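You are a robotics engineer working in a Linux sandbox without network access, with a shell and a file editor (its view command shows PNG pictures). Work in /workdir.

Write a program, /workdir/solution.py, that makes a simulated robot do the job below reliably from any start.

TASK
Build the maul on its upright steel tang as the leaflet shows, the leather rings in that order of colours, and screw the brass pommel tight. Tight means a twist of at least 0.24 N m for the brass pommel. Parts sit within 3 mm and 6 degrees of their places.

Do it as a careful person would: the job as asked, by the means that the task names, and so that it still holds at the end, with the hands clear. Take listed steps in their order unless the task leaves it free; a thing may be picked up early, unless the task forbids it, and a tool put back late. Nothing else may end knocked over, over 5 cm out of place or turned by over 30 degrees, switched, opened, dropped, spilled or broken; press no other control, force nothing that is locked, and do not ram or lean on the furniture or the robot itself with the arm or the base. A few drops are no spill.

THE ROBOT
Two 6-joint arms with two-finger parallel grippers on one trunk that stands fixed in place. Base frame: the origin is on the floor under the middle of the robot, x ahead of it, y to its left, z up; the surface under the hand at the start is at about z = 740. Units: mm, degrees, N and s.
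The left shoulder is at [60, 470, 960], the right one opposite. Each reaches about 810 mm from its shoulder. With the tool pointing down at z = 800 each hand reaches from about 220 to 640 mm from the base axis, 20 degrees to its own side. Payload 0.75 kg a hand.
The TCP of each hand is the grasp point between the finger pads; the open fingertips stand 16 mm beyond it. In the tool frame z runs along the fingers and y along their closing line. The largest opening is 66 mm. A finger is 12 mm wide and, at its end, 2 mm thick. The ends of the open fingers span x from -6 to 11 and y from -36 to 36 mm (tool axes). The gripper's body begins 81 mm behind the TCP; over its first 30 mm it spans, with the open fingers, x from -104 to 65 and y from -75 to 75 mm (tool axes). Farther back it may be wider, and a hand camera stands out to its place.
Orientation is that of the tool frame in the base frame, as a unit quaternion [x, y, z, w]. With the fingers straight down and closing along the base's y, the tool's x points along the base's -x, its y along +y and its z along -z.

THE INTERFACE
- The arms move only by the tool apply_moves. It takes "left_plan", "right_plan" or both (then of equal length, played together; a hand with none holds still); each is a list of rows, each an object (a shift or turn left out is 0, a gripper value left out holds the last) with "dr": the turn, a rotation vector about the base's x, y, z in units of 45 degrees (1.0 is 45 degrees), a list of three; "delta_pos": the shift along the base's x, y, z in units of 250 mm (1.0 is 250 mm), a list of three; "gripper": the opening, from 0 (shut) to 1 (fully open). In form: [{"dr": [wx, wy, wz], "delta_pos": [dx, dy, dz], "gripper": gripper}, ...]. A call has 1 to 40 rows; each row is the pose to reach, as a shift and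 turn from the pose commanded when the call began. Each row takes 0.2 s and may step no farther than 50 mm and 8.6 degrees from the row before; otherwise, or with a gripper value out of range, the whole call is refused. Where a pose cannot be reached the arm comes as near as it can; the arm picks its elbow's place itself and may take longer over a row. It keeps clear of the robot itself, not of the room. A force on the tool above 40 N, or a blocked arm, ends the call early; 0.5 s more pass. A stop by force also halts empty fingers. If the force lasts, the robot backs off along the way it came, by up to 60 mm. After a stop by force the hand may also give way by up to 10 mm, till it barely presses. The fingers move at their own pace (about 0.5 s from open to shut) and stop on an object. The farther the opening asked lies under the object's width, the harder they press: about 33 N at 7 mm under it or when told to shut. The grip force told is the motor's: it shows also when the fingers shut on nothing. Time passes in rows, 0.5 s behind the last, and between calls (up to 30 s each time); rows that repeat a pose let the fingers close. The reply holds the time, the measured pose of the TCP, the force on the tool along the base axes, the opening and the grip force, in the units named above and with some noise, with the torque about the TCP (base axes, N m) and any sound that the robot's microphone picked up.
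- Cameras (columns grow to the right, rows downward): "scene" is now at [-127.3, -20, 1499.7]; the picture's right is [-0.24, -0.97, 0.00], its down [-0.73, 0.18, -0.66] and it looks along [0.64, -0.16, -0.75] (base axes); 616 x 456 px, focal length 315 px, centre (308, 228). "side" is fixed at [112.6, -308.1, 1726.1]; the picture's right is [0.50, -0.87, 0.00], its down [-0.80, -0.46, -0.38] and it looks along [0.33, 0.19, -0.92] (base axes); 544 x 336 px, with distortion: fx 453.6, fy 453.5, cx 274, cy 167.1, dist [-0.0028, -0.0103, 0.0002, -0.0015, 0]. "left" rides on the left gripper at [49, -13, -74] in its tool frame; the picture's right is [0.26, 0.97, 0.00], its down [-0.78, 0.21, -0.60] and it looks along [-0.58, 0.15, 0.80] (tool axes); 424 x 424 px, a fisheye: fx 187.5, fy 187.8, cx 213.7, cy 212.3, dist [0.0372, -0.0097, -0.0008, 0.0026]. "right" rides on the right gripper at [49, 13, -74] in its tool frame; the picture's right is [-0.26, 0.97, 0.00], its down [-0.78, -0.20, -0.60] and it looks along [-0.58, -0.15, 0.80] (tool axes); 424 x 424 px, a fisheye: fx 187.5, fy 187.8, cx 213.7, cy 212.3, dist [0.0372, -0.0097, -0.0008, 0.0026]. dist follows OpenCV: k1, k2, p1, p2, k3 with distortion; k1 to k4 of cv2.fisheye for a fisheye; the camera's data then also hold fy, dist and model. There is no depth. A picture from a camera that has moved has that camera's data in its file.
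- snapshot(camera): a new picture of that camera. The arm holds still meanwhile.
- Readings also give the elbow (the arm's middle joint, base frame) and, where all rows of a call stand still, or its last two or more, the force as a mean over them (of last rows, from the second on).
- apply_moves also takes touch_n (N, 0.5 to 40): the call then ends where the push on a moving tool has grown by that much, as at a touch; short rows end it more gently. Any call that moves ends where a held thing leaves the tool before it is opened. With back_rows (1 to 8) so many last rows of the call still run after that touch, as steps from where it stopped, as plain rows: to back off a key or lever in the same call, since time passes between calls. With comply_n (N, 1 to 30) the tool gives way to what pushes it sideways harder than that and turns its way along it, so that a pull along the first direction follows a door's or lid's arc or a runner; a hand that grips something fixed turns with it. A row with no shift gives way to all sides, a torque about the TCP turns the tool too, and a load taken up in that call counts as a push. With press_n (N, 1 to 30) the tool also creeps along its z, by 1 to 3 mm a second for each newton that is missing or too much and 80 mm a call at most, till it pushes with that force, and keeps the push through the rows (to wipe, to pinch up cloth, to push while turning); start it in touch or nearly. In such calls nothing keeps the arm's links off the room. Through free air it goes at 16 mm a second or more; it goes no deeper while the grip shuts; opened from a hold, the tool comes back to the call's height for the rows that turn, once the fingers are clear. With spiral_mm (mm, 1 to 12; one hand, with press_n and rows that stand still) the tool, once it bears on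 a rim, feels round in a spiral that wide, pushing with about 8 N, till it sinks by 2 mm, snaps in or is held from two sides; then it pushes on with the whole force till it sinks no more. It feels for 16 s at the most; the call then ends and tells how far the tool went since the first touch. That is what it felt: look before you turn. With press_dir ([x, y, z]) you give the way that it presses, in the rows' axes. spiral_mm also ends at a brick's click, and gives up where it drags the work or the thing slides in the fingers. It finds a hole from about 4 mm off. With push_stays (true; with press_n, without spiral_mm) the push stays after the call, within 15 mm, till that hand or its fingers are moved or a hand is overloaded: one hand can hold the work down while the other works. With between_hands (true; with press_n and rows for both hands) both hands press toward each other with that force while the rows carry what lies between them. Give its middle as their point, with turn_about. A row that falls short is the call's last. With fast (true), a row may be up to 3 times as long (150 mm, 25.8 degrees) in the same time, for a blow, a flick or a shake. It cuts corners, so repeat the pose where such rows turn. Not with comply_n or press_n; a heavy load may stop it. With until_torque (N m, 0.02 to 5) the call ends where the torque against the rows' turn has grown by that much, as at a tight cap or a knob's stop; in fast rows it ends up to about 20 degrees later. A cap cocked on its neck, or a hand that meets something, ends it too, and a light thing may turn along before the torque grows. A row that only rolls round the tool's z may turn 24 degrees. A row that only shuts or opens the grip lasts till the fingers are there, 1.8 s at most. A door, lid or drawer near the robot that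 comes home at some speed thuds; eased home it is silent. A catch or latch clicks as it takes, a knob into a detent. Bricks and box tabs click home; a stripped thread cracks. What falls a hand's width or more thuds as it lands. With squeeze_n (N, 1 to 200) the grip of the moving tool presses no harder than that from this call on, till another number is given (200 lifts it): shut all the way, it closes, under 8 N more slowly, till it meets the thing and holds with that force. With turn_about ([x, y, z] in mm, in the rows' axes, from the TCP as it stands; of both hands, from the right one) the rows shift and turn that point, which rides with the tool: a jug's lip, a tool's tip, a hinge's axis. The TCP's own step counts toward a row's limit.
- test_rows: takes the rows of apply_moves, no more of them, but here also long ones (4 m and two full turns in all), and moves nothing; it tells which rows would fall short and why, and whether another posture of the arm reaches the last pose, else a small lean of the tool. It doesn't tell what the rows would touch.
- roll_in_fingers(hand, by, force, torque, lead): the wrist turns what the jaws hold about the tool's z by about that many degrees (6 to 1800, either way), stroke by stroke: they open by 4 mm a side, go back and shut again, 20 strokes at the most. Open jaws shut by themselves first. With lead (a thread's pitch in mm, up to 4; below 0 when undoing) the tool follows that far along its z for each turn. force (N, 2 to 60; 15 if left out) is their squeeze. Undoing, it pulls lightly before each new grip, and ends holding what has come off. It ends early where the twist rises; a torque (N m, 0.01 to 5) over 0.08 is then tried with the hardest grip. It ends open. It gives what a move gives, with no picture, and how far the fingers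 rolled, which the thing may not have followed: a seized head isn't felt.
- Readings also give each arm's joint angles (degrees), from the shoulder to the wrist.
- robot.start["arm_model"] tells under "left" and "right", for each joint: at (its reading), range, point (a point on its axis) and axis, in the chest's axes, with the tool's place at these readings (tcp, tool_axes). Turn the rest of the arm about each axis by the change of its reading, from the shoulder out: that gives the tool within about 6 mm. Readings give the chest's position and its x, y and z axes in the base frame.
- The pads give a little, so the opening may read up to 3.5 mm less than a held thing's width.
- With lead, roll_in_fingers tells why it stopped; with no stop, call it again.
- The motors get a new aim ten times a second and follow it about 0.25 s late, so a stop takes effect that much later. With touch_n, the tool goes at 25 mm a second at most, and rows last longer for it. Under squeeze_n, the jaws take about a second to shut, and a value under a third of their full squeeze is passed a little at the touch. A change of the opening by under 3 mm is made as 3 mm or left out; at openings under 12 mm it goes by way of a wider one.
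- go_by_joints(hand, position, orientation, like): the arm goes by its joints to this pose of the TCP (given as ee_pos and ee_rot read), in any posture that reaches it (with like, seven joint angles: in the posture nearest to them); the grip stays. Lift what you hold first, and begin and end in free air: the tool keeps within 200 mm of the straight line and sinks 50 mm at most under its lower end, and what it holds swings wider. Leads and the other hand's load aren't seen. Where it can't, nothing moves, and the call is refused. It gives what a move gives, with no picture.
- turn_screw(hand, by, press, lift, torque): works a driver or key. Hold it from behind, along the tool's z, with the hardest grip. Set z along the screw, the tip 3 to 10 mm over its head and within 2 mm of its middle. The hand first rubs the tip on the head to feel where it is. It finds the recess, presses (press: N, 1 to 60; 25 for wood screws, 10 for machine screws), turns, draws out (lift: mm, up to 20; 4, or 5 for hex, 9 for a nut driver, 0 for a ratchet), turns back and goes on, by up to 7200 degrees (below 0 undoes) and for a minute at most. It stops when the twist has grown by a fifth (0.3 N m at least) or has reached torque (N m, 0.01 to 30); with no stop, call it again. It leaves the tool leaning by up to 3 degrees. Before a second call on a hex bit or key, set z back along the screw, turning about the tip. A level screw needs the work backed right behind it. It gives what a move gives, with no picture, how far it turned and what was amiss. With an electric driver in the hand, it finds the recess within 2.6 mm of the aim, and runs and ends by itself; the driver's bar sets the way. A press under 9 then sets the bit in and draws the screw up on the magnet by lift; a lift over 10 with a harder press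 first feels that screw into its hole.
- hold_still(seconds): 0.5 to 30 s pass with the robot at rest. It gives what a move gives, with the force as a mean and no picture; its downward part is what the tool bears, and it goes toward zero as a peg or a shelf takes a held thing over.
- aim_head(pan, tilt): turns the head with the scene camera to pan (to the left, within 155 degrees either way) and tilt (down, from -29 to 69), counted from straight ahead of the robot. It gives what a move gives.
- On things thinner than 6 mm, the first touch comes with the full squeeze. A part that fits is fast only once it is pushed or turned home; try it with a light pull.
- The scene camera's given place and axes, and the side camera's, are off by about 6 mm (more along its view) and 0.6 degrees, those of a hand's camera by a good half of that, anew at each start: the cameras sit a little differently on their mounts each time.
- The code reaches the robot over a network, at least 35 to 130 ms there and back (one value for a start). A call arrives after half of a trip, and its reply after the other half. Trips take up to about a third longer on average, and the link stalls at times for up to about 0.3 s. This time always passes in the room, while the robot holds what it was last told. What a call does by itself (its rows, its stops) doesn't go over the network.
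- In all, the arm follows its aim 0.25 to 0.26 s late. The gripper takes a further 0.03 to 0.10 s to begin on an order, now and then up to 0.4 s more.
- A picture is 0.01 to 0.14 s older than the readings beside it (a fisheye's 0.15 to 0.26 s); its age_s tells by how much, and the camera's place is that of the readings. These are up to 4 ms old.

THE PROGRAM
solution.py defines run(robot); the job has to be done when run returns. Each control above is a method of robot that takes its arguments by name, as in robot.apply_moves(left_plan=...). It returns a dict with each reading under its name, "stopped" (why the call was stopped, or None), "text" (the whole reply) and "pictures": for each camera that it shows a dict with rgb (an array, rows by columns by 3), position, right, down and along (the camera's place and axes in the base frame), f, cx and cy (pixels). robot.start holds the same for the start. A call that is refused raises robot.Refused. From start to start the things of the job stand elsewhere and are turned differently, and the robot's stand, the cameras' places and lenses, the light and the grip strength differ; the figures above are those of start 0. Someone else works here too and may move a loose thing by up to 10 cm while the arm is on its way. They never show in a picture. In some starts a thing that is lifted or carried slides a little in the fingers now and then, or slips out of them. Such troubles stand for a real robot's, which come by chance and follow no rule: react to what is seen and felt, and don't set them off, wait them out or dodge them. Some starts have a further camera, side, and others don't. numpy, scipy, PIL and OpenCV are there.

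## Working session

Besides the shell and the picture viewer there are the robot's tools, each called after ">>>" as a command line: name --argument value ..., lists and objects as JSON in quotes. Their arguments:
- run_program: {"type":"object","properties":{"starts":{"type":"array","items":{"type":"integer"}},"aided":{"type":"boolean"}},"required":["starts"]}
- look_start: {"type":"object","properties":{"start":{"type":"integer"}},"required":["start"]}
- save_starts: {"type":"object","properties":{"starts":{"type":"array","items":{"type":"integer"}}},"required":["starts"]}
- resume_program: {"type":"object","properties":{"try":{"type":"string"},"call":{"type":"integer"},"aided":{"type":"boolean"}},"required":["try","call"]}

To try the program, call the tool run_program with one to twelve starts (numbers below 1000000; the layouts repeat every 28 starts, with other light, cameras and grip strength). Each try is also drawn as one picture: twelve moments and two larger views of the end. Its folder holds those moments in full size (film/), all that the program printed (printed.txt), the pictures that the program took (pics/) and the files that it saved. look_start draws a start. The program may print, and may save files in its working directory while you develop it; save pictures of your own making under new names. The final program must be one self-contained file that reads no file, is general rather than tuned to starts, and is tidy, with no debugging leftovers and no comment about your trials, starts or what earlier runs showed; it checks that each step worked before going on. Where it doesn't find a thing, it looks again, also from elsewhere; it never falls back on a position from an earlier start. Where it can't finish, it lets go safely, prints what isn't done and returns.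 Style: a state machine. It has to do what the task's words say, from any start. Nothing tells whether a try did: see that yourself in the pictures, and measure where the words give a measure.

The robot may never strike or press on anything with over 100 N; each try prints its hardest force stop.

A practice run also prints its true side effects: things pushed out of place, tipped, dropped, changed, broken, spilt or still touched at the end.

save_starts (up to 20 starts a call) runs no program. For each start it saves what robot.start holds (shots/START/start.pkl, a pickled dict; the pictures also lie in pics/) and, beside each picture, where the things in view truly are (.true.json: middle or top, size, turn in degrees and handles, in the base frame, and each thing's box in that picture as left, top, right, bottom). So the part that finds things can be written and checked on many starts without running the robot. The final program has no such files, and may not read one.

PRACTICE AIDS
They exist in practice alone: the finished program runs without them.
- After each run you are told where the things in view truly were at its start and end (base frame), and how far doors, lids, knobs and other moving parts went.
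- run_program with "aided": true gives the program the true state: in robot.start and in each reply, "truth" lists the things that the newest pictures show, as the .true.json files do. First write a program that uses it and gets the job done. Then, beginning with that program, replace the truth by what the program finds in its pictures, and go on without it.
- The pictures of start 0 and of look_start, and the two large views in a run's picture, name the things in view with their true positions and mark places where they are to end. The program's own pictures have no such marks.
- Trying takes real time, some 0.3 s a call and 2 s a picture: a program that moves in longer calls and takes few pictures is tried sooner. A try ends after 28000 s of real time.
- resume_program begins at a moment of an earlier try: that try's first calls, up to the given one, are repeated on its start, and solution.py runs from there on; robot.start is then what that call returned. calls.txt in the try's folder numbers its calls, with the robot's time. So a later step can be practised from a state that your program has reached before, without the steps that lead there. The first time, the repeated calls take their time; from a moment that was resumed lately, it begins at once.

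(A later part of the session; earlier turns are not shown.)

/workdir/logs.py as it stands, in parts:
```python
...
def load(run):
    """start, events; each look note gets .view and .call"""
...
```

>>> run_program --starts '[31,34,35,40,43,44,46,48,49,50,53,54]' --aided true

```text
start 31: the program ran to its end; ended at 1026 s after 576 calls; force stops 0; side effects: none; picture: runs/014_start31/film.png
truly, at the start (base frame, mm): maul head middle [636.0, 138.0, 787.0], turned -7.0 degrees; brass collar middle [652.0, -425.0, 757.0], turned -139.0 degrees; leather grip ring middle [541.0, 192.0, 758.0], turned -90.0 degrees; leather grip ring middle [508.0, -287.0, 758.0], turned 8.0 degrees; leather grip ring middle [387.0, 134.0, 758.0], turned -107.0 degrees; leather grip ring middle [435.0, -365.0, 758.0], turned -61.0 degrees; leather grip ring middle [442.0, 180.0, 758.0], turned 94.0 degrees; leather grip ring middle [430.0, 40.0, 758.0], turned 162.0 degrees; leather grip ring middle [370.0, -159.0, 755.0], turned -32.0 degrees; leather grip ring middle [402.0, -94.0, 758.0], turned -66.0 degrees; brass pommel middle [642.0, -247.0, 763.0], turned -64.0 degrees; spare grip ring middle [541.0, 52.0, 758.0], turned -90.0 degrees; maul tang middle [566.0, -78.0, 853.0], turned -90.0 degrees; maul board middle [531.0, -78.0, 750.0], turned -90.0 degrees
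truly, at the end (base frame, mm): maul head middle [565.0, -78.0, 799.0], turned -41.0 degrees; brass collar middle [565.0, -78.0, 839.0], turned -140.0 degrees; leather grip ring middle [566.0, -78.0, 934.0], turned -171.0 degrees; leather grip ring middle [565.0, -78.0, 874.0], turned -67.0 degrees; leather grip ring middle [565.0, -78.0, 922.0], turned -137.0 degrees; leather grip ring middle [565.0, -78.0, 910.0], turned -161.0 degrees; leather grip ring middle [565.0, -78.0, 898.0], turned 35.0 degrees; leather grip ring middle [565.0, -78.0, 886.0], turned 127.0 degrees; leather grip ring middle [565.0, -78.0, 862.0], turned -168.0 degrees; leather grip ring middle [565.0, -78.0, 850.0], turned -151.0 degrees; brass pommel middle [566.0, -78.0, 951.0], turned -107.0 degrees
The leaflet's rings: black, brown, brown, white, red, white, brown, black
Done: the maul is built and its pommel is tight.
calls 576 time 1026 cpu 23

start 34: the program ran to its end; ended at 963 s after 512 calls; force stops 0; side effects: none; picture: runs/014_start34/film.png
truly, at the start (base frame, mm): maul head middle [619.0, 125.0, 787.0], turned 104.0 degrees; brass collar middle [645.0, -295.0, 757.0], turned -159.0 degrees; leather grip ring middle [541.0, 192.0, 758.0], turned -90.0 degrees; leather grip ring middle [522.0, -412.0, 758.0], turned 45.0 degrees; leather grip ring middle [369.0, 98.0, 755.0], turned 47.0 degrees; leather grip ring middle [430.0, -360.0, 758.0], turned -13.0 degrees; leather grip ring middle [402.0, -13.0, 758.0], turned -12.0 degrees; leather grip ring middle [419.0, 189.0, 758.0], turned 13.0 degrees; leather grip ring middle [379.0, -192.0, 758.0], turned -77.0 degrees; leather grip ring middle [399.0, -270.0, 758.0], turned -115.0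 degrees; brass pommel middle [600.0, -179.0, 763.0], turned -66.0 degrees; spare grip ring middle [541.0, 52.0, 758.0], turned -90.0 degrees; maul tang middle [566.0, -78.0, 853.0], turned -90.0 degrees; spare grip ring middle [541.0, -208.0, 758.0], turned -90.0 degrees; maul board middle [531.0, -78.0, 750.0], turned -90.0 degrees
truly, at the end (base frame, mm): maul head middle [567.0, -78.0, 799.0], turned 98.0 degrees; brass collar middle [566.0, -77.0, 839.0], turned -128.0 degrees; leather grip ring middle [566.0, -78.0, 934.0], turned 110.0 degrees; leather grip ring middle [567.0, -78.0, 862.0], turned -23.0 degrees; leather grip ring middle [566.0, -78.0, 922.0], turned -180.0 degrees; leather grip ring middle [567.0, -78.0, 886.0], turned -123.0 degrees; leather grip ring middle [566.0, -78.0, 898.0], turned -64.0 degrees; leather grip ring middle [567.0, -78.0, 910.0], turned -77.0 degrees; leather grip ring middle [567.0, -78.0, 874.0], turned 48.0 degrees; leather grip ring middle [566.0, -78.0, 850.0], turned 124.0 degrees; brass pommel middle [566.0, -78.0, 951.0], turned -167.0 degrees
The leaflet's rings: black, brown, brown, white, red, white, brown, black
Done: the maul is built and its pommel is tight.
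calls 512 time 963 cpu 24

start 35: the program ran to its end; ended at 1047 s after 574 calls; force stops 0; side effects: none; picture: runs/014_start35/film.png
truly, at the start (base frame, mm): maul head middle [655.0, 104.0, 787.0], turned 17.0 degrees; brass collar middle [685.0, -146.0, 757.0], turned -134.0 degrees; leather grip ring middle [591.0, 242.0, 758.0], turned -90.0 degrees; leather grip ring middle [516.0, -278.0, 758.0], turned -20.0 degrees; leather grip ring middle [481.0, 67.0, 758.0], turned 137.0 degrees; leather grip ring middle [617.0, -369.0, 758.0], turned 3.0 degrees; leather grip ring middle [597.0, 302.0, 758.0], turned -32.0 degrees; leather grip ring middle [467.0, 226.0, 758.0], turned -161.0 degrees; leather grip ring middle [420.0, 102.0, 755.0], turned -84.0 degrees; leather grip ring middle [446.0, -87.0, 758.0], turned 156.0 degrees; brass pommel middle [689.0, -343.0, 763.0], turned 51.0 degrees; maul tang middle [616.0, -28.0, 853.0], turned -90.0 degrees; spare grip ring middle [591.0, -158.0, 758.0], turned -90.0 degrees; maul board middle [581.0, -28.0, 750.0], turned -90.0 degrees; spare grip ring middle [591.0, 102.0, 758.0], turned -90.0 degrees
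truly, at the end (base frame, mm): maul head middle [616.0, -28.0, 799.0], turned 0.0 degrees; brass collar middle [616.0, -28.0, 839.0], turned -134.0 degrees; leather grip ring middle [616.0, -28.0, 934.0], turned -70.0 degrees; leather grip ring middle [616.0, -28.0, 862.0], turned 81.0 degrees; leather grip ring middle [616.0, -28.0, 874.0], turned 145.0 degrees; leather grip ring middle [616.0, -28.0, 886.0], turned 86.0 degrees; leather grip ring middle [616.0, -28.0, 898.0], turned 2.0 degrees; leather grip ring middle [616.0, -28.0, 910.0], turned 103.0 degrees; leather grip ring middle [616.0, -28.0, 922.0], turned 48.0 degrees; leather grip ring middle [616.0, -28.0, 850.0], turned -144.0 degrees; brass pommel middle [616.0, -28.0, 951.0], turned 84.0 degrees
The leaflet's rings: black, brown, brown, white, red, white, brown, black
Done: the maul is built and its pommel is tight.
calls 574 time 1047 cpu 26

start 40: the program ran to its end; ended at 1146 s after 602 calls; force stops 0; side effects: none; picture: runs/014_start40/film.png
truly, at the start (base frame, mm): maul head middle [605.0, 104.0, 787.0], turned -163.0 degrees; brass collar middle [670.0, -215.0, 757.0], turned -146.0 degrees; leather grip ring middle [541.0, 192.0, 758.0], turned -90.0 degrees; leather grip ring middle [442.0, -180.0, 758.0], turned 27.0 degrees; leather grip ring middle [584.0, -149.0, 758.0], turned -140.0 degrees; leather grip ring middle [518.0, -308.0, 758.0], turned -169.0 degrees; leather grip ring middle [464.0, 234.0, 758.0], turned 63.0 degrees; leather grip ring middle [418.0, 122.0, 758.0], turned -74.0 degrees; leather grip ring middle [383.0, -70.0, 758.0], turned 48.0 degrees; leather grip ring middle [370.0, -283.0, 755.0], turned -8.0 degrees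; brass pommel middle [594.0, -390.0, 763.0], turned 15.0 degrees; maul tang middle [566.0, -78.0, 853.0], turned -90.0 degrees; spare grip ring middle [541.0, -208.0, 758.0], turned -90.0 degrees; maul board middle [531.0, -78.0, 750.0], turned -90.0 degrees; spare grip ring middle [541.0, 52.0, 758.0], turned -90.0 degrees
truly, at the end (base frame, mm): maul head middle [566.0, -78.0, 799.0], turned -142.0 degrees; brass collar middle [566.0, -78.0, 839.0], turned -161.0 degrees; leather grip ring middle [566.0, -78.0, 934.0], turned 94.0 degrees; leather grip ring middle [566.0, -78.0, 922.0], turned -50.0 degrees; leather grip ring middle [566.0, -78.0, 862.0], turned -160.0 degrees; leather grip ring middle [567.0, -78.0, 886.0], turned 121.0 degrees; leather grip ring middle [566.0, -78.0, 898.0], turned 132.0 degrees; leather grip ring middle [566.0, -78.0, 910.0], turned -104.0 degrees; leather grip ring middle [566.0, -78.0, 874.0], turned -37.0 degrees; leather grip ring middle [566.0, -77.0, 850.0], turned -150.0 degrees; brass pommel middle [566.0, -78.0, 951.0], turned -26.0 degrees
The leaflet's rings: black, brown, brown, white, red, white, brown, black
Done: the maul is built and its pommel is tight.
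calls 602 time 1146 cpu 29

start 43: the program ran to its end; ended at 1006 s after 501 calls; force stops 0; side effects: none; picture: runs/014_start43/film.png
truly, at the start (base frame, mm): maul head middle [614.0, 126.0, 787.0], turned 46.0 degrees; brass collar middle [638.0, -146.0, 757.0], turned 117.0 degrees; leather grip ring middle [541.0, 192.0, 758.0], turned -90.0 degrees; leather grip ring middle [515.0, -411.0, 758.0], turned -95.0 degrees; leather grip ring middle [370.0, -76.0, 755.0], turned -76.0 degrees; leather grip ring middle [589.0, -338.0, 758.0], turned 134.0 degrees; leather grip ring middle [482.0, 253.0, 758.0], turned 180.0 degrees; leather grip ring middle [418.0, -151.0, 758.0], turned 14.0 degrees; leather grip ring middle [582.0, -411.0, 758.0], turned -114.0 degrees; leather grip ring middle [370.0, 18.0, 754.0], turned 150.0 degrees; brass pommel middle [660.0, -236.0, 763.0], turned 177.0 degrees; maul tang middle [566.0, -78.0, 853.0], turned -90.0 degrees; maul board middle [531.0, -78.0, 750.0], turned -90.0 degrees; spare grip ring middle [541.0, -208.0, 758.0], turned -90.0 degrees; spare grip ring middle [541.0, 52.0, 758.0], turned -90.0 degrees
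truly, at the end (base frame, mm): maul head middle [567.0, -78.0, 799.0], turned -90.0 degrees; brass collar middle [566.0, -78.0, 839.0], turned 76.0 degrees; leather grip ring middle [566.0, -78.0, 934.0], turned -180.0 degrees; leather grip ring middle [566.0, -78.0, 922.0], turned -153.0 degrees; leather grip ring middle [566.0, -77.0, 862.0], turned 145.0 degrees; leather grip ring middle [566.0, -78.0, 886.0], turned 118.0 degrees; leather grip ring middle [566.0, -77.0, 898.0], turned -123.0 degrees; leather grip ring middle [566.0, -78.0, 910.0], turned -80.0 degrees; leather grip ring middle [566.0, -77.0, 874.0], turned -125.0 degrees; leather grip ring middle [566.0, -78.0, 850.0], turned 12.0 degrees; brass pommel middle [566.0, -78.0, 951.0], turned 145.0 degrees
The leaflet's rings: black, brown, brown, white, red, white, brown, black
Done: the maul is built and its pommel is tight.
calls 501 time 1006 cpu 25

start 44: the program ran to its end; ended at 1026 s after 546 calls; force stops 0; side effects: none; picture: runs/014_start44/film.png
truly, at the start (base frame, mm): maul head middle [661.0, 167.0, 787.0], turned 121.0 degrees; brass collar middle [642.0, -163.0, 757.0], turned 163.0 degrees; leather grip ring middle [541.0, 292.0, 758.0], turned -90.0 degrees; leather grip ring middle [369.0, 24.0, 754.0], turned 3.0 degrees; leather grip ring middle [495.0, 132.0, 758.0], turned 92.0 degrees; leather grip ring middle [502.0, -240.0, 758.0], turned 127.0 degrees; leather grip ring middle [384.0, 112.0, 758.0], turned -133.0 degrees; leather grip ring middle [493.0, 203.0, 758.0], turned -17.0 degrees; leather grip ring middle [431.0, -226.0, 758.0], turned 120.0 degrees; leather grip ring middle [396.0, -118.0, 758.0], turned 109.0 degrees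; brass pommel middle [676.0, -239.0, 763.0], turned -126.0 degrees; spare grip ring middle [541.0, -108.0, 758.0], turned -90.0 degrees; maul tang middle [566.0, 22.0, 853.0], turned -90.0 degrees; maul board middle [531.0, 22.0, 750.0], turned -90.0 degrees; spare grip ring middle [541.0, 152.0, 758.0], turned -90.0 degrees
truly, at the end (base frame, mm): maul head middle [565.0, 22.0, 799.0], turned 100.0 degrees; brass collar middle [565.0, 22.0, 839.0], turned 131.0 degrees; leather grip ring middle [565.0, 22.0, 850.0], turned -30.0 degrees; leather grip ring middle [566.0, 22.0, 862.0], turned 141.0 degrees; leather grip ring middle [566.0, 22.0, 874.0], turned 154.0 degrees; leather grip ring middle [565.0, 22.0, 910.0], turned 54.0 degrees; leather grip ring middle [566.0, 22.0, 898.0], turned -29.0 degrees; leather grip ring middle [566.0, 22.0, 886.0], turned 58.0 degrees; leather grip ring middle [566.0, 21.0, 922.0], turned 27.0 degrees; leather grip ring middle [566.0, 22.0, 934.0], turned 133.0 degrees; brass pommel middle [566.0, 22.0, 951.0], turned -164.0 degrees
The leaflet's rings: black, brown, brown, white, red, white, brown, black
pick: the left arm was stopped: stopped in row 6 (left hand): the held thing left the tool; the commanded pose is now the measured one
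Done: the maul is built and its pommel is tight.
calls 546 time 1026 cpu 29

start 46: the program ran to its end; ended at 1103 s after 599 calls; force stops 0; side effects: none; picture: runs/014_start46/film.png
truly, at the start (base frame, mm): maul head middle [678.0, 191.0, 787.0], turned -69.0 degrees; brass collar middle [663.0, -246.0, 757.0], turned 169.0 degrees; leather grip ring middle [591.0, 342.0, 758.0], turned -90.0 degrees; leather grip ring middle [541.0, -209.0, 758.0], turned -177.0 degrees; leather grip ring middle [538.0, 176.0, 758.0], turned 8.0 degrees; leather grip ring middle [561.0, -293.0, 758.0], turned 178.0 degrees; leather grip ring middle [502.0, 323.0, 758.0], turned 121.0 degrees; leather grip ring middle [614.0, 266.0, 758.0], turned -5.0 degrees; leather grip ring middle [427.0, -59.0, 758.0], turned -64.0 degrees; leather grip ring middle [462.0, 191.0, 758.0], turned -97.0 degrees; brass pommel middle [729.0, -265.0, 763.0], turned -150.0 degrees; spare grip ring middle [591.0, -58.0, 758.0], turned -90.0 degrees; maul tang middle [616.0, 72.0, 853.0], turned -90.0 degrees; spare grip ring middle [591.0, 202.0, 758.0], turned -90.0 degrees; maul board middle [581.0, 72.0, 750.0], turned -90.0 degrees
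truly, at the end (base frame, mm): maul head middle [617.0, 72.0, 799.0], turned -82.0 degrees; brass collar middle [616.0, 72.0, 839.0], turned 166.0 degrees; leather grip ring middle [616.0, 72.0, 850.0], turned 156.0 degrees; leather grip ring middle [616.0, 72.0, 922.0], turned 168.0 degrees; leather grip ring middle [616.0, 72.0, 874.0], turned -64.0 degrees; leather grip ring middle [616.0, 72.0, 910.0], turned 177.0 degrees; leather grip ring middle [616.0, 72.0, 898.0], turned -13.0 degrees; leather grip ring middle [616.0, 72.0, 886.0], turned -65.0 degrees; leather grip ring middle [616.0, 73.0, 862.0], turned -75.0 degrees; leather grip ring middle [616.0, 72.0, 934.0], turned 164.0 degrees; brass pommel middle [616.0, 72.0, 951.0], turned 136.0 degrees
The leaflet's rings: black, brown, brown, white, red, white, brown, black
run_down: the fingers do not close on the pommel
Done: the maul is built and its pommel is tight.
calls 599 time 1103 cpu 32

start 48: the program ran to its end; ended at 1006 s after 506 calls; force stops 0; side effects: none; picture: runs/014_start48/film.png
truly, at the start (base frame, mm): maul head middle [633.0, 133.0, 787.0], turned 24.0 degrees; brass collar middle [666.0, -222.0, 757.0], turned -47.0 degrees; leather grip ring middle [541.0, 192.0, 758.0], turned -90.0 degrees; leather grip ring middle [407.0, -41.0, 758.0], turned -33.0 degrees; leather grip ring middle [542.0, 136.0, 758.0], turned -39.0 degrees; leather grip ring middle [369.0, -218.0, 754.0], turned -100.0 degrees; leather grip ring middle [567.0, 266.0, 758.0], turned -16.0 degrees; leather grip ring middle [370.0, 59.0, 755.0], turned -74.0 degrees; leather grip ring middle [389.0, -108.0, 758.0], turned 108.0 degrees; leather grip ring middle [452.0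, -352.0, 758.0], turned 129.0 degrees; brass pommel middle [695.0, -351.0, 759.0], turned 93.0 degrees; maul tang middle [566.0, -78.0, 853.0], turned -90.0 degrees; maul board middle [531.0, -78.0, 750.0], turned -90.0 degrees; spare grip ring middle [541.0, -208.0, 758.0], turned -90.0 degrees; spare grip ring middle [541.0, 52.0, 758.0], turned -90.0 degrees
truly, at the end (base frame, mm): maul head middle [566.0, -78.0, 799.0], turned 45.0 degrees; brass collar middle [567.0, -78.0, 839.0], turned -69.0 degrees; leather grip ring middle [567.0, -78.0, 934.0], turned -109.0 degrees; leather grip ring middle [566.0, -78.0, 862.0], turned -81.0 degrees; leather grip ring middle [567.0, -78.0, 922.0], turned 34.0 degrees; leather grip ring middle [566.0, -78.0, 886.0], turned 104.0 degrees; leather grip ring middle [566.0, -78.0, 898.0], turned 15.0 degrees; leather grip ring middle [567.0, -78.0, 910.0], turned 164.0 degrees; leather grip ring middle [566.0, -78.0, 874.0], turned 179.0 degrees; leather grip ring middle [566.0, -77.0, 850.0], turned -100.0 degrees; brass pommel middle [566.0, -78.0, 951.0], turned 74.0 degrees
The leaflet's rings: black, brown, brown, white, red, white, brown, black
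Done: the maul is built and its pommel is tight.
calls 506 time 1006 cpu 25

start 49: the program ran to its end; ended at 1234 s after 699 calls; force stops 0; side effects: none; picture: runs/014_start49/film.png
truly, at the start (base frame, mm): maul head middle [609.0, 120.0, 787.0], turned -145.0 degrees; brass collar middle [696.0, -386.0, 753.0], turned -136.0 degrees; leather grip ring middle [541.0, 192.0, 758.0], turned -90.0 degrees; leather grip ring middle [420.0, -16.0, 758.0], turned 131.0 degrees; leather grip ring middle [422.0, 191.0, 758.0], turned 140.0 degrees; leather grip ring middle [448.0, -204.0, 758.0], turned 25.0 degrees; leather grip ring middle [466.0, 106.0, 758.0], turned -69.0 degrees; leather grip ring middle [378.0, -115.0, 758.0], turned -36.0 degrees; leather grip ring middle [476.0, -342.0, 758.0], turned 167.0 degrees; leather grip ring middle [554.0, -401.0, 758.0], turned -131.0 degrees; brass pommel middle [663.0, -226.0, 763.0], turned 172.0 degrees; maul tang middle [566.0, -78.0, 853.0], turned -90.0 degrees; maul board middle [531.0, -78.0, 750.0], turned -90.0 degrees; spare grip ring middle [541.0, -208.0, 758.0], turned -90.0 degrees; spare grip ring middle [541.0, 52.0, 758.0], turned -90.0 degrees
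truly, at the end (base frame, mm): maul head middle [565.0, -78.0, 799.0], turned -136.0 degrees; brass collar middle [565.0, -78.0, 839.0], turned -79.0 degrees; leather grip ring middle [566.0, -78.0, 934.0], turned -16.0 degrees; leather grip ring middle [565.0, -78.0, 862.0], turned 88.0 degrees; leather grip ring middle [565.0, -78.0, 922.0], turned 53.0 degrees; leather grip ring middle [565.0, -78.0, 910.0], turned 125.0 degrees; leather grip ring middle [565.0, -78.0, 898.0], turned -96.0 degrees; leather grip ring middle [565.0, -78.0, 886.0], turned 40.0 degrees; leather grip ring middle [565.0, -78.0, 874.0], turned -76.0 degrees; leather grip ring middle [565.0, -78.0, 850.0], turned -34.0 degrees; brass pommel middle [566.0, -78.0, 951.0], turned 152.0 degrees
The leaflet's rings: black, brown, brown, white, red, white, brown, black
pick: the right arm was stopped: stopped in row 6 (right hand): the held thing left the tool; the commanded pose is now the measured one
Not done: tightening the pommel.
calls 699 time 1234 cpu 37

start 50: the program ran to its end; ended at 689 s after 422 calls; force stops 0; side effects: none; picture: runs/014_start50/film.png
truly, at the start (base frame, mm): maul head middle [567.0, -3.0, 787.0], turned -71.0 degrees; brass collar middle [597.0, -475.0, 757.0], turned -98.0 degrees; leather grip ring middle [491.0, 142.0, 758.0], turned -90.0 degrees; leather grip ring middle [310.0, -274.0, 755.0], turned 93.0 degrees; leather grip ring middle [490.0, 218.0, 758.0], turned -176.0 degrees; leather grip ring middle [438.0, -207.0, 758.0], turned 43.0 degrees; leather grip ring middle [446.0, 56.0, 758.0], turned -145.0 degrees; leather grip ring middle [320.0, -28.0, 754.0], turned 150.0 degrees; leather grip ring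 middle [377.0, -144.0, 758.0], turned -134.0 degrees; leather grip ring middle [536.0, -385.0, 758.0], turned -21.0 degrees; brass pommel middle [599.0, -261.0, 763.0], turned -161.0 degrees; maul tang middle [516.0, -128.0, 853.0], turned -90.0 degrees; spare grip ring middle [491.0, -258.0, 758.0], turned -90.0 degrees; maul board middle [481.0, -128.0, 750.0], turned -90.0 degrees; spare grip ring middle [491.0, 2.0, 758.0], turned -90.0 degrees; maul leaflet middle [759.0, -114.0, 873.0], turned -88.0 degrees
truly, at the end (base frame, mm): maul head middle [515.0, -137.0, 803.0], turned -27.0 degrees; brass collar middle [515.0, -146.0, 842.0], turned -107.0 degrees; leather grip ring middle [491.0, 142.0, 758.0], turned -90.0 degrees; leather grip ring middle [454.0, 48.0, 758.0], turned 4.0 degrees; leather grip ring middle [515.0, -154.0, 875.0], turned -125.0 degrees; leather grip ring middle [515.0, -161.0, 911.0], turned -56.0 degrees; leather grip ring middle [515.0, -159.0, 899.0], turned -154.0 degrees; leather grip ring middle [515.0, -156.0, 887.0], turned 10.0 degrees; leather grip ring middle [515.0, -151.0, 864.0], turned 122.0 degrees; leather grip ring middle [515.0, -148.0, 852.0], turned -58.0 degrees; brass pommel middle [599.0, -261.0, 763.0], turned -161.0 degrees
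The leaflet's rings: black, brown, brown, white, red, white, brown, black
approach: the brown ring does not keep its place
approach: the brown ring does not keep its place
approach: the brown ring does not keep its place
approach: the brown ring does not keep its place
approach: the black ring does not keep its place
approach: the black ring does not keep its place
approach: the black ring does not keep its place
approach: row 1 steps farther than a row can; nothing moved
recover: row 1 steps farther than a row can; nothing moved
recover: row 1 steps farther than a row can; nothing moved
recover: row 1 steps farther than a row can; nothing moved
recover: row 1 steps farther than a row can; nothing moved
recover: row 1 steps farther than a row can; nothing moved
recover: row 1 steps farther than a row can; nothing moved
recover: row 1 steps farther than a row can; nothing moved
recover: row 1 steps farther than a row can; nothing moved
finish: row 1 steps farther than a row can; nothing moved
Not done: putting on black ring, pommel.
calls 412 time 688 cpu 38

start 53: the program ran to its end; ended at 992 s after 531 calls; force stops 0; side effects: none; picture: runs/014_start53/film.png
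truly, at the start (base frame, mm): maul head middle [609.0, 112.0, 787.0], turned 83.0 degrees; brass collar middle [639.0, -357.0, 756.0], turned -88.0 degrees; leather grip ring middle [491.0, 242.0, 758.0], turned -90.0 degrees; leather grip ring middle [333.0, -238.0, 758.0], turned -157.0 degrees; leather grip ring middle [354.0, -168.0, 758.0], turned 31.0 degrees; leather grip ring middle [452.0, -317.0, 758.0], turned 119.0 degrees; leather grip ring middle [402.0, 132.0, 758.0], turned 74.0 degrees; leather grip ring middle [343.0, -26.0, 758.0], turned 119.0 degrees; leather grip ring middle [437.0, -378.0, 758.0], turned 162.0 degrees; leather grip ring middle [528.0, -207.0, 758.0], turned -112.0 degrees; brass pommel middle [604.0, -133.0, 763.0], turned -164.0 degrees; spare grip ring middle [491.0, 102.0, 758.0], turned -90.0 degrees; maul tang middle [516.0, -28.0, 853.0], turned -90.0 degrees; spare grip ring middle [491.0, -158.0, 758.0], turned -90.0 degrees; maul board middle [481.0, -28.0, 750.0], turned -90.0 degrees
truly, at the end (base frame, mm): maul head middle [516.0, -29.0, 799.0], turned 116.0 degrees; brass collar middle [515.0, -28.0, 839.0], turned -70.0 degrees; leather grip ring middle [515.0, -28.0, 934.0], turned -24.0 degrees; leather grip ring middle [515.0, -28.0, 922.0], turned 74.0 degrees; leather grip ring middle [516.0, -28.0, 862.0], turned -81.0 degrees; leather grip ring middle [515.0, -28.0, 910.0], turned 25.0 degrees; leather grip ring middle [515.0, -28.0, 898.0], turned 45.0 degrees; leather grip ring middle [516.0, -28.0, 886.0], turned 67.0 degrees; leather grip ring middle [516.0, -28.0, 874.0], turned 62.0 degrees; leather grip ring middle [515.0, -28.0, 850.0], turned -131.0 degrees; brass pommel middle [516.0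, -28.0, 951.0], turned 171.0 degrees
The leaflet's rings: black, brown, brown, white, red, white, brown, black
Done: the maul is built and its pommel is tight.
calls 531 time 992 cpu 23

start 54: the program ran to its end; ended at 957 s after 503 calls; force stops 0; side effects: none; picture: runs/014_start54/film.png
truly, at the start (base frame, mm): maul head middle [614.0, 124.0, 787.0], turned -103.0 degrees; brass collar middle [623.0, -461.0, 757.0], turned 110.0 degrees; leather grip ring middle [491.0, 142.0, 758.0], turned -90.0 degrees; leather grip ring middle [346.0, -343.0, 758.0], turned -161.0 degrees; leather grip ring middle [391.0, -191.0, 758.0], turned -177.0 degrees; leather grip ring middle [320.0, -283.0, 755.0], turned -109.0 degrees; leather grip ring middle [449.0, 220.0, 758.0], turned 161.0 degrees; leather grip ring middle [372.0, 9.0, 758.0], turned -31.0 degrees; leather grip ring middle [320.0, -101.0, 754.0], turned -151.0 degrees; leather grip ring middle [527.0, -490.0, 758.0], turned 60.0 degrees; brass pommel middle [609.0, -215.0, 763.0], turned -99.0 degrees; spare grip ring middle [491.0, 2.0, 758.0], turned -90.0 degrees; maul tang middle [516.0, -128.0, 853.0], turned -90.0 degrees; maul board middle [481.0, -128.0, 750.0], turned -90.0 degrees; spare grip ring middle [491.0, -258.0, 758.0], turned -90.0 degrees
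truly, at the end (base frame, mm): maul head middle [516.0, -127.0, 799.0], turned -90.0 degrees; brass collar middle [517.0, -128.0, 839.0], turned -132.0 degrees; leather grip ring middle [516.0, -128.0, 934.0], turned 15.0 degrees; leather grip ring middle [516.0, -128.0, 922.0], turned 93.0 degrees; leather grip ring middle [516.0, -128.0, 874.0], turned -74.0 degrees; leather grip ring middle [516.0, -128.0, 910.0], turned 93.0 degrees; leather grip ring middle [516.0, -128.0, 898.0], turned -135.0 degrees; leather grip ring middle [517.0, -128.0, 886.0], turned -24.0 degrees; leather grip ring middle [516.0, -128.0, 862.0], turned 40.0 degrees; leather grip ring middle [516.0, -127.0, 850.0], turned -130.0 degrees; brass pommel middle [516.0, -128.0, 951.0], turned -157.0 degrees
The leaflet's rings: black, brown, brown, white, red, white, brown, black
Done: the maul is built and its pommel is tight.
calls 503 time 957 cpu 28
```

```bash
cd /workdir; awk '/^inspect/{c++} c>=8' runs/014_start50/trace.txt | cut -c1-175 | sed -e 's/array//g' | head -120
```

```text
inspect [call 254, 408 s]
   stacked white ring [  0.2   0.2 910.3] 0 s0.68 err [0.2 0.2 0.3] tilt 0
choose [call 255, 408 s]
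approach [call 255, 408 s] right brown ring [-198.1 -145.4  756.4] 43 s0.64 err [7.9 0.6 1.4] tilt 90 direct merit 61.69 yaw -179 tilt 2
   !! Trouble('the brown ring does not keep its place')
recover [call 266, 429 s]
choose [call 269, 433 s]
approach [call 269, 433 s] right brown ring [-201.8 -145.2  755.8] 90 s0.56 err [4.2 0.8 0.8] tilt 90 direct merit 58.06 yaw -170 tilt 40
   !! Trouble('the brown ring does not keep its place')
recover [call 279, 454 s]
choose [call 282, 458 s]
approach [call 282, 458 s] right brown ring [-205.8 -145.9  755.8] 90 s0.69 err [0.2 0.1 0.8] tilt 90 direct merit 58.61 yaw 1 tilt 35
   !! Trouble('the brown ring does not keep its place')
recover [call 294, 487 s]
choose [call 297, 492 s]
approach [call 297, 492 s] right brown ring [-205.4 -145.1  755.8] 90 s0.55 err [0.6 0.9 0.8] tilt 90 direct merit 58.95 yaw 1 tilt 35
   !! Trouble('the brown ring does not keep its place')
recover [call 309, 512 s]
choose [call 312, 516 s]
approach [call 312, 516 s] right brown ring [-206.4 -145.1  755.8] 90 s0.54 err [-0.4  0.9  0.8] tilt 90 direct merit 59.11 yaw 5 tilt 35
   + head [-241.5  -30.4  775. ] 0 s0.46 err [-241.5  -30.4  -24. ] tilt 0
pick [call 320, 535 s] right brown ring [-206.3 -145.4  755.8] 90 s0.78 err [-0.3  0.6  0.8] tilt 90 direct merit 57.29 yaw 3 tilt 35
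   width 28.70 held [ 4.3 -0.  15.5]
thread [call 328, 545 s]
   held brown ring [ -2.8  -8.6 923.5] 12 s0.80 err [-0.8  0.4 -1.5] tilt 174 change [-0.  -0.4 -0.6]
   held brown ring [ -4.5 -23.2 929. ] 11 s0.83 err [-0.5 -0.2 -2. ] tilt 177 change [-0.2 -0.7 -0.5]
     c [  0.1  -5.6 940.1] off [ 0.1 -5.2 -8.6] [0.8 0.7 2.3]
     c [  0.5  -6.3 936.4] off [ 0.5 -5.9 -7.3] [0.7 0.4 1. ]
lower [call 342, 575 s]
     c [ -4.3 -12.8 917.7] off [ -4.2 -12.   -9.7] [1.6 0.2 5.2]
     c [ -2.3 -12.6 917.4] off [ -2.3 -11.8   3. ] [-1.9 -1.7 13.7]
   >> call 345 apply_moves None ['heard: thud']
inspect [call 346, 583 s]
   stacked brown ring [ -1.4   0.7 922. ] 0 s0.35 err [-0.4 33.7 11. ] tilt 12
choose [call 347, 583 s]
approach [call 347, 583 s] left black ring [-24.8 270.2 758. ] 0 s1.00 err [ 0.2  0.2 -0. ] tilt 0 relay merit 25.16 yaw -72 tilt 34
   unregistered 358
   unregistered 363
   !! Trouble('the black ring does not keep its place')
recover [call 363, 608 s]
   unregistered 365
choose [call 365, 610 s]
approach [call 365, 610 s] left black ring [-24.8 270.2 758. ] 0 s1.00 err [ 0.2  0.2 -0. ] tilt 0 relay merit 25.14 yaw -72 tilt 34
   unregistered 371
   unregistered 376
   unregistered 381
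   !! Trouble('the black ring does not keep its place')
recover [call 381, 635 s]
   unregistered 383
choose [call 383, 636 s]
approach [call 383, 636 s] left black ring [-24.8 270.2 758. ] 0 s1.00 err [ 0.2  0.2 -0. ] tilt 0 relay merit 25.14 yaw -72 tilt 34
   unregistered 394
   !! Trouble('the black ring does not keep its place')
recover [call 398, 663 s]
choose [call 400, 664 s]
approach [call 400, 664 s] left black ring [-24.8 270.2 758. ] 0 s1.00 err [ 0.2  0.2 -0. ] tilt 0 relay merit 24.50 yaw -72 tilt 34
   unregistered 404
   !! Refused('row 1 steps farther than a row can; nothing moved')
recover [call 404, 678 s]
   !! Refused('row 1 steps farther than a row can; nothing moved')
recover [call 405, 679 s]
   !! Refused('row 1 steps farther than a row can; nothing moved')
recover [call 406, 681 s]
   !! Refused('row 1 steps farther than a row can; nothing moved')
recover [call 407, 682 s]
   !! Refused('row 1 steps farther than a row can; nothing moved')
recover [call 408, 683 s]
   !! Refused('row 1 steps farther than a row can; nothing moved')
recover [call 409, 684 s]
   !! Refused('row 1 steps farther than a row can; nothing moved')
recover [call 410, 686 s]
   !! Refused('row 1 steps farther than a row can; nothing moved')
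recover [call 411, 687 s]
   !! Refused('row 1 steps farther than a row can; nothing moved')
finish [call 412, 688 s]
   !! Refused('row 1 steps farther than a row can; nothing moved')
```

View /workdir/runs/014_start50/film.png

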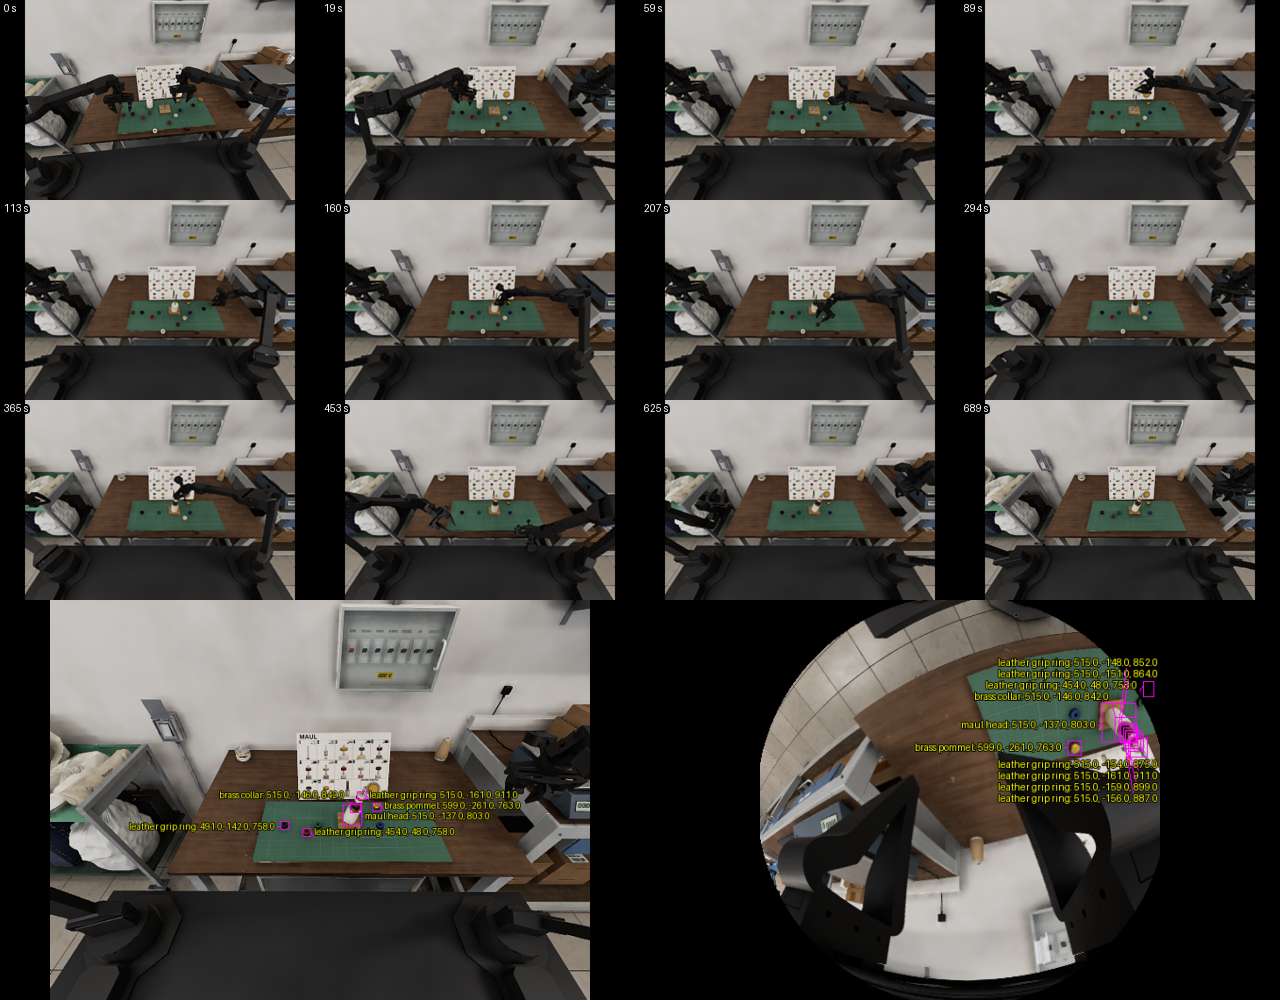

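```bash
cd /workdir; cat > /tmp/h.py <<'E'
import sys; sys.path.insert(0,'/workdir')
from logs import *
st,ev=load(sys.argv[1]); a,b=map(int,sys.argv[2:4])
for t,n,k in ev:
    if a<=n<=b:
        if t=='state': print(k['name'])
        if t=='apply_moves': r=k; rows=len(k['args'].get('left_plan') or k['args'].get('right_plan')); txt=k['text']
        if t=='follow': print(' ',n,k['side'][0],rows,'goal',k['goal'],'q-goal',k['q']-k['goal'],'aim-q',k['aim']-k['q'],np.array(r[k['side']+'_force']))
E
python /tmp/h.py 014_start50 250 300 | cut -c1-190; python /tmp/h.py 014_start50 346 364 | cut -c1-190
```

```text
  250 r 3 goal [37.1 21.3 86.8  0.1 35.9 -2.8] q-goal [ 0.   0.1 -0.5 -0.1  0.8  0.3] aim-q [ 0.2 -0.5  0.2  0.2 -0.8 -0.8] [1.6 1.1 1.9]
lower
  251 r 5 goal [37.1 23.1 89.5  0.2 31.4 -2.8] q-goal [ 0.   0.3 -0.7 -0.3  0.8  0.3] aim-q [ 0.2 -0.7  0.4  0.5 -0.9 -0.9] [ 1.3 -1.5  2.6]
  252 r 6 goal [37.1 24.1 90.6  0.3 29.3 -2.9] q-goal [-0.1  0.2 -0.6  0.4  0.6 -0.8] aim-q [-0.2 -0.6  0.3 -0.2 -0.7  0.2] [0.1 0.6 3.8]
  254 r 6 goal [37.  14.6 95.6 -0.3 33.8 -3. ] q-goal [-0.1 -0.1 -0.2  0.1 -0.1 -0.4] aim-q [-0.3 -1.9 -0.1 -0.   0.1 -0.2] [ 5.1  5.2 -0.5]
inspect
choose
approach
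  257 l 27 goal [ 10.  -27.  110.9   0.   86.2   0. ] q-goal [-119.   -31.3    7.3   54.5   34.1  -84. ] aim-q [-285.9  208.2  -31.8  188.4 -203.1 -212. ] [-2.  -0.1 -3.2]
  258 r 36 goal [  39.5   11.2  128.3   -3.6   38.3 -139. ] q-goal [ 0.1 -0.4 -0.3  0.2 -0.1 -0.2] aim-q [ 0.2 -1.3 -0.  -0.2  0.2 -0.4] [ 3.5  2.2 -2.5]
  261 l 2 goal [ 10.  -27.  110.9   0.   86.2   0. ] q-goal [-88.9 -30.5   6.1  45.2  16.7 -70. ] aim-q [-186.8  238.   -37.8  121.7 -217.5 -131.2] [-2.1  1.2 -4.4]
  262 r 15 goal [ 56.6   8.5 148.1 -92.3  26.4 -39.4] q-goal [  0.   -1.   -2.5  16.3   3.5 -15.1] aim-q [ -0.5   1.    2.4 -16.4  -3.2  15.2] [0.7 1.5 2.2]
  264 l 29 goal [ 10.  -27.  110.9   0.   86.2   0. ] q-goal [  0.4  47.9 -82.3  12.9  39.1 -66.3] aim-q [-188.9  189.4   44.6  110.7 -255.4  -67.9] [-6.9 -1.3 -6.6]
  265 r 3 goal [ 59.   10.  145.4 -82.7  29.8 -50.3] q-goal [-2.4 -2.3  0.4  6.3 -0.1 -3.8] aim-q [  2.5   3.3   1.2 -21.5  -3.   18.1] [-1.5 -0.9  1.7]
recover
  268 r 6 goal [ 64.2  -5.6 146.6 -56.1  38.7 -70.7] q-goal [-0.7 -0.8 -0.  -4.5  3.9  2.3] aim-q [  3.1   1.7   1.1 -11.8  -5.9   8.7] [ 0.1 -0.1 -3.6]
choose
approach
  271 l 24 goal [ 10.  -27.  110.9   0.   86.2   0. ] q-goal [  1.6   4.5   4.7  -9.8  39.  -42.6] aim-q [-250.6  161.    35.2  121.5 -291.8  -30.3] [3.4 0.8 2.3]
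  272 r 7 goal [  58.4   10.6  149.7 -105.5   30.7  -33.5] q-goal [ -0.9  -6.1   0.2  14.5   1.  -10. ] aim-q [  0.6   8.8   2.1 -33.2  -3.9  26.5] [0.1 0.8 2.1]
  274 l 23 goal [ 10.  -27.  110.9   0.   86.2   0. ] q-goal [ 24.8 -18.9  34.3 -24.7  20.6 -31.9] aim-q [-275.4  179.9    2.3  195.3 -310.    -1.7] [ 1.1 -1.   2.6]
  275 r 4 goal [ 63.4  13.8 142.9 -80.1  38.3 -39. ] q-goal [ -5.9  -8.8   7.1 -11.3  -6.5  -3.7] aim-q [  8.9  17.5  -6.  -16.8   3.8  29.3] [-0.4 -0.9  2.5]
  277 l 21 goal [ 10.  -27.  110.9   0.   86.2   0. ] q-goal [-42.8  31.7  18.4 -67.5 -18.3  -8.7] aim-q [-231.7  173.   -12.   261.8 -290.4    4.6] [-3.6  3.   0.9]
  278 r 3 goal [ 62.3  12.2 146.5 -90.4  34.9 -39.2] q-goal [-4.8 -7.2  3.4 -0.9 -3.1 -3.4] aim-q [ 13.2  22.6  -8.7 -16.9   6.3  31.2] [-0.1 -1.5  2.6]
recover
  281 r 8 goal [ 67.2  -9.1 151.5 -66.5  39.8 -62. ] q-goal [ -3.   -9.9   4.9   1.2   7.  -15. ] aim-q [ 14.3  26.4  -4.9 -18.5  -2.1  37.3] [ 1.8 -0.6 -3.7]
choose
approach
  284 l 27 goal [ 10.  -27.  110.9   0.   86.2   0. ] q-goal [ -49.2    5.9   27.4  -12.8   20.2 -174.9] aim-q [-124.8  158.8  -39.   269.4 -289.3  178.9] [-2.   2.4 -2. ]
  286 r 7 goal [ 29.4  32.8 100.8  12.3  79.2  21.3] q-goal [ -8.2   4.8   2.8 -23.6   4.1  22.1] aim-q [ 11.2  15.4 -10.2   6.3   0.8   7.2] [-4.4 -1.3  1.8]
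  288 l 37 goal [ 10.  -27.  110.9   0.   86.2   0. ] q-goal [ -46.4   -2.7   32.9  -10.9   18.5 -166.9] aim-q [ -79.3  161.4  -71.1  279.4 -316.4  332.5] [ 2.2 -3.4  1.9]
  289 r 13 goal [ 29.4  32.9 100.8  12.3  79.2  21.3] q-goal [ 5.3 -1.4 11.5  0.4 -5.2 -1.8] aim-q [ 12.6  16.9 -13.9   4.   -0.7   6.1] [1.6 0.3 0.8]
  292 l 3 goal [ 10.  -27.  110.9   0.   86.2   0. ] q-goal [ -45.9   -3.1   33.1  -11.2   18.3 -166.5] aim-q [ -37.7  175.2 -101.3  288.7 -333.6  469.7] [ 0.3 -2.1  1.3]
  293 r 7 goal [30.5 33.3 99.9 11.2 80.1 22.2] q-goal [ -3.6   2.4  -7.3 -14.5   4.1   1.3] aim-q [ 10.8  14.4 -10.7   2.1   0.2   8.5] [-5.2 -2.2  0.7]
recover
  296 r 7 goal [27.1 35.8 81.1 -3.3 95.7 23.2] q-goal [ 4.4  0.5  0.3 10.4  1.3 -1.5] aim-q [ 10.5  13.9 -11.2   1.7  -0.9   6.8] [-4.8 -3.1  0.7]
choose
approach
  300 l 10 goal [ 10.  -27.  110.9   0.   86.2   0. ] q-goal [ -30.3  -14.    35.3  -14.4    8.2 -159.3] aim-q [ -24.2  189.1 -124.5  297.9 -334.   552.3] [ 2.  -2.7  2.6]
  346 r 6 goal [  21.2   11.1  114.3   85.6   33.3 -110.8] q-goal [-1.9  0.6 -3.2 -6.2  1.6  6.2] aim-q [ 14.9   6.6   3.9  39.8 -16.3 -34. ] [ 5.7  2.8 -2.2]
inspect
choose
approach
  349 r 24 goal [-10.  -27.  110.9   0.   86.2   0. ] q-goal [ -4.9  17.2 -18.7  41.7   6.2 -35.5] aim-q [ 17.9  -9.4  18.9  -8.1 -21.    7.8] [ 0.5  0.6 -1.7]
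  352 l 21 goal [-29.6  34.5  95.8 -45.   31.   80.9] q-goal [  24.2  -52.6   46.6 -130.1   -9.9 -198.2] aim-q [ -88.5  209.1 -269.8  731.5 -334.4 1342.5] [ 5.1 -1.7  0.3]
  354 r 14 goal [-10.  -27.  110.9   0.   86.2   0. ] q-goal [ -9.9  -0.7  -1.2  12.   -9.8 -24.3] aim-q [ 27.6  -8.2  18.4 -18.1 -11.5  30.4] [ 2.9 -0.8  2.9]
  357 l 8 goal [-29.6  34.4  95.8 -45.   31.1  81. ] q-goal [  46.7  -46.8   48.7  -86.9   14.1 -256.3] aim-q [-134.7  255.2 -317.4  808.4 -290.8 1583.7] [-1.3 -0.1  1.3]
  359 r 6 goal [-10.  -27.  110.9   0.   86.2   0. ] q-goal [-0.4 -1.7  2.4 -4.  -8.3 -2.6] aim-q [ 27.6  -3.1  15.8 -13.2  -4.9  31.2] [ 2.1 -1.7  1.3]
  362 l 4 goal [ -48.7   34.1  102.8   80.6   28.8 -108. ] q-goal [  44.5  -59.8   44.9 -255.8   18.7  -67.5] aim-q [-177.5  314.1 -360.5 1057.6 -361.4 1631.7] [ 0.1 -2.4 -1.7]
recover
```

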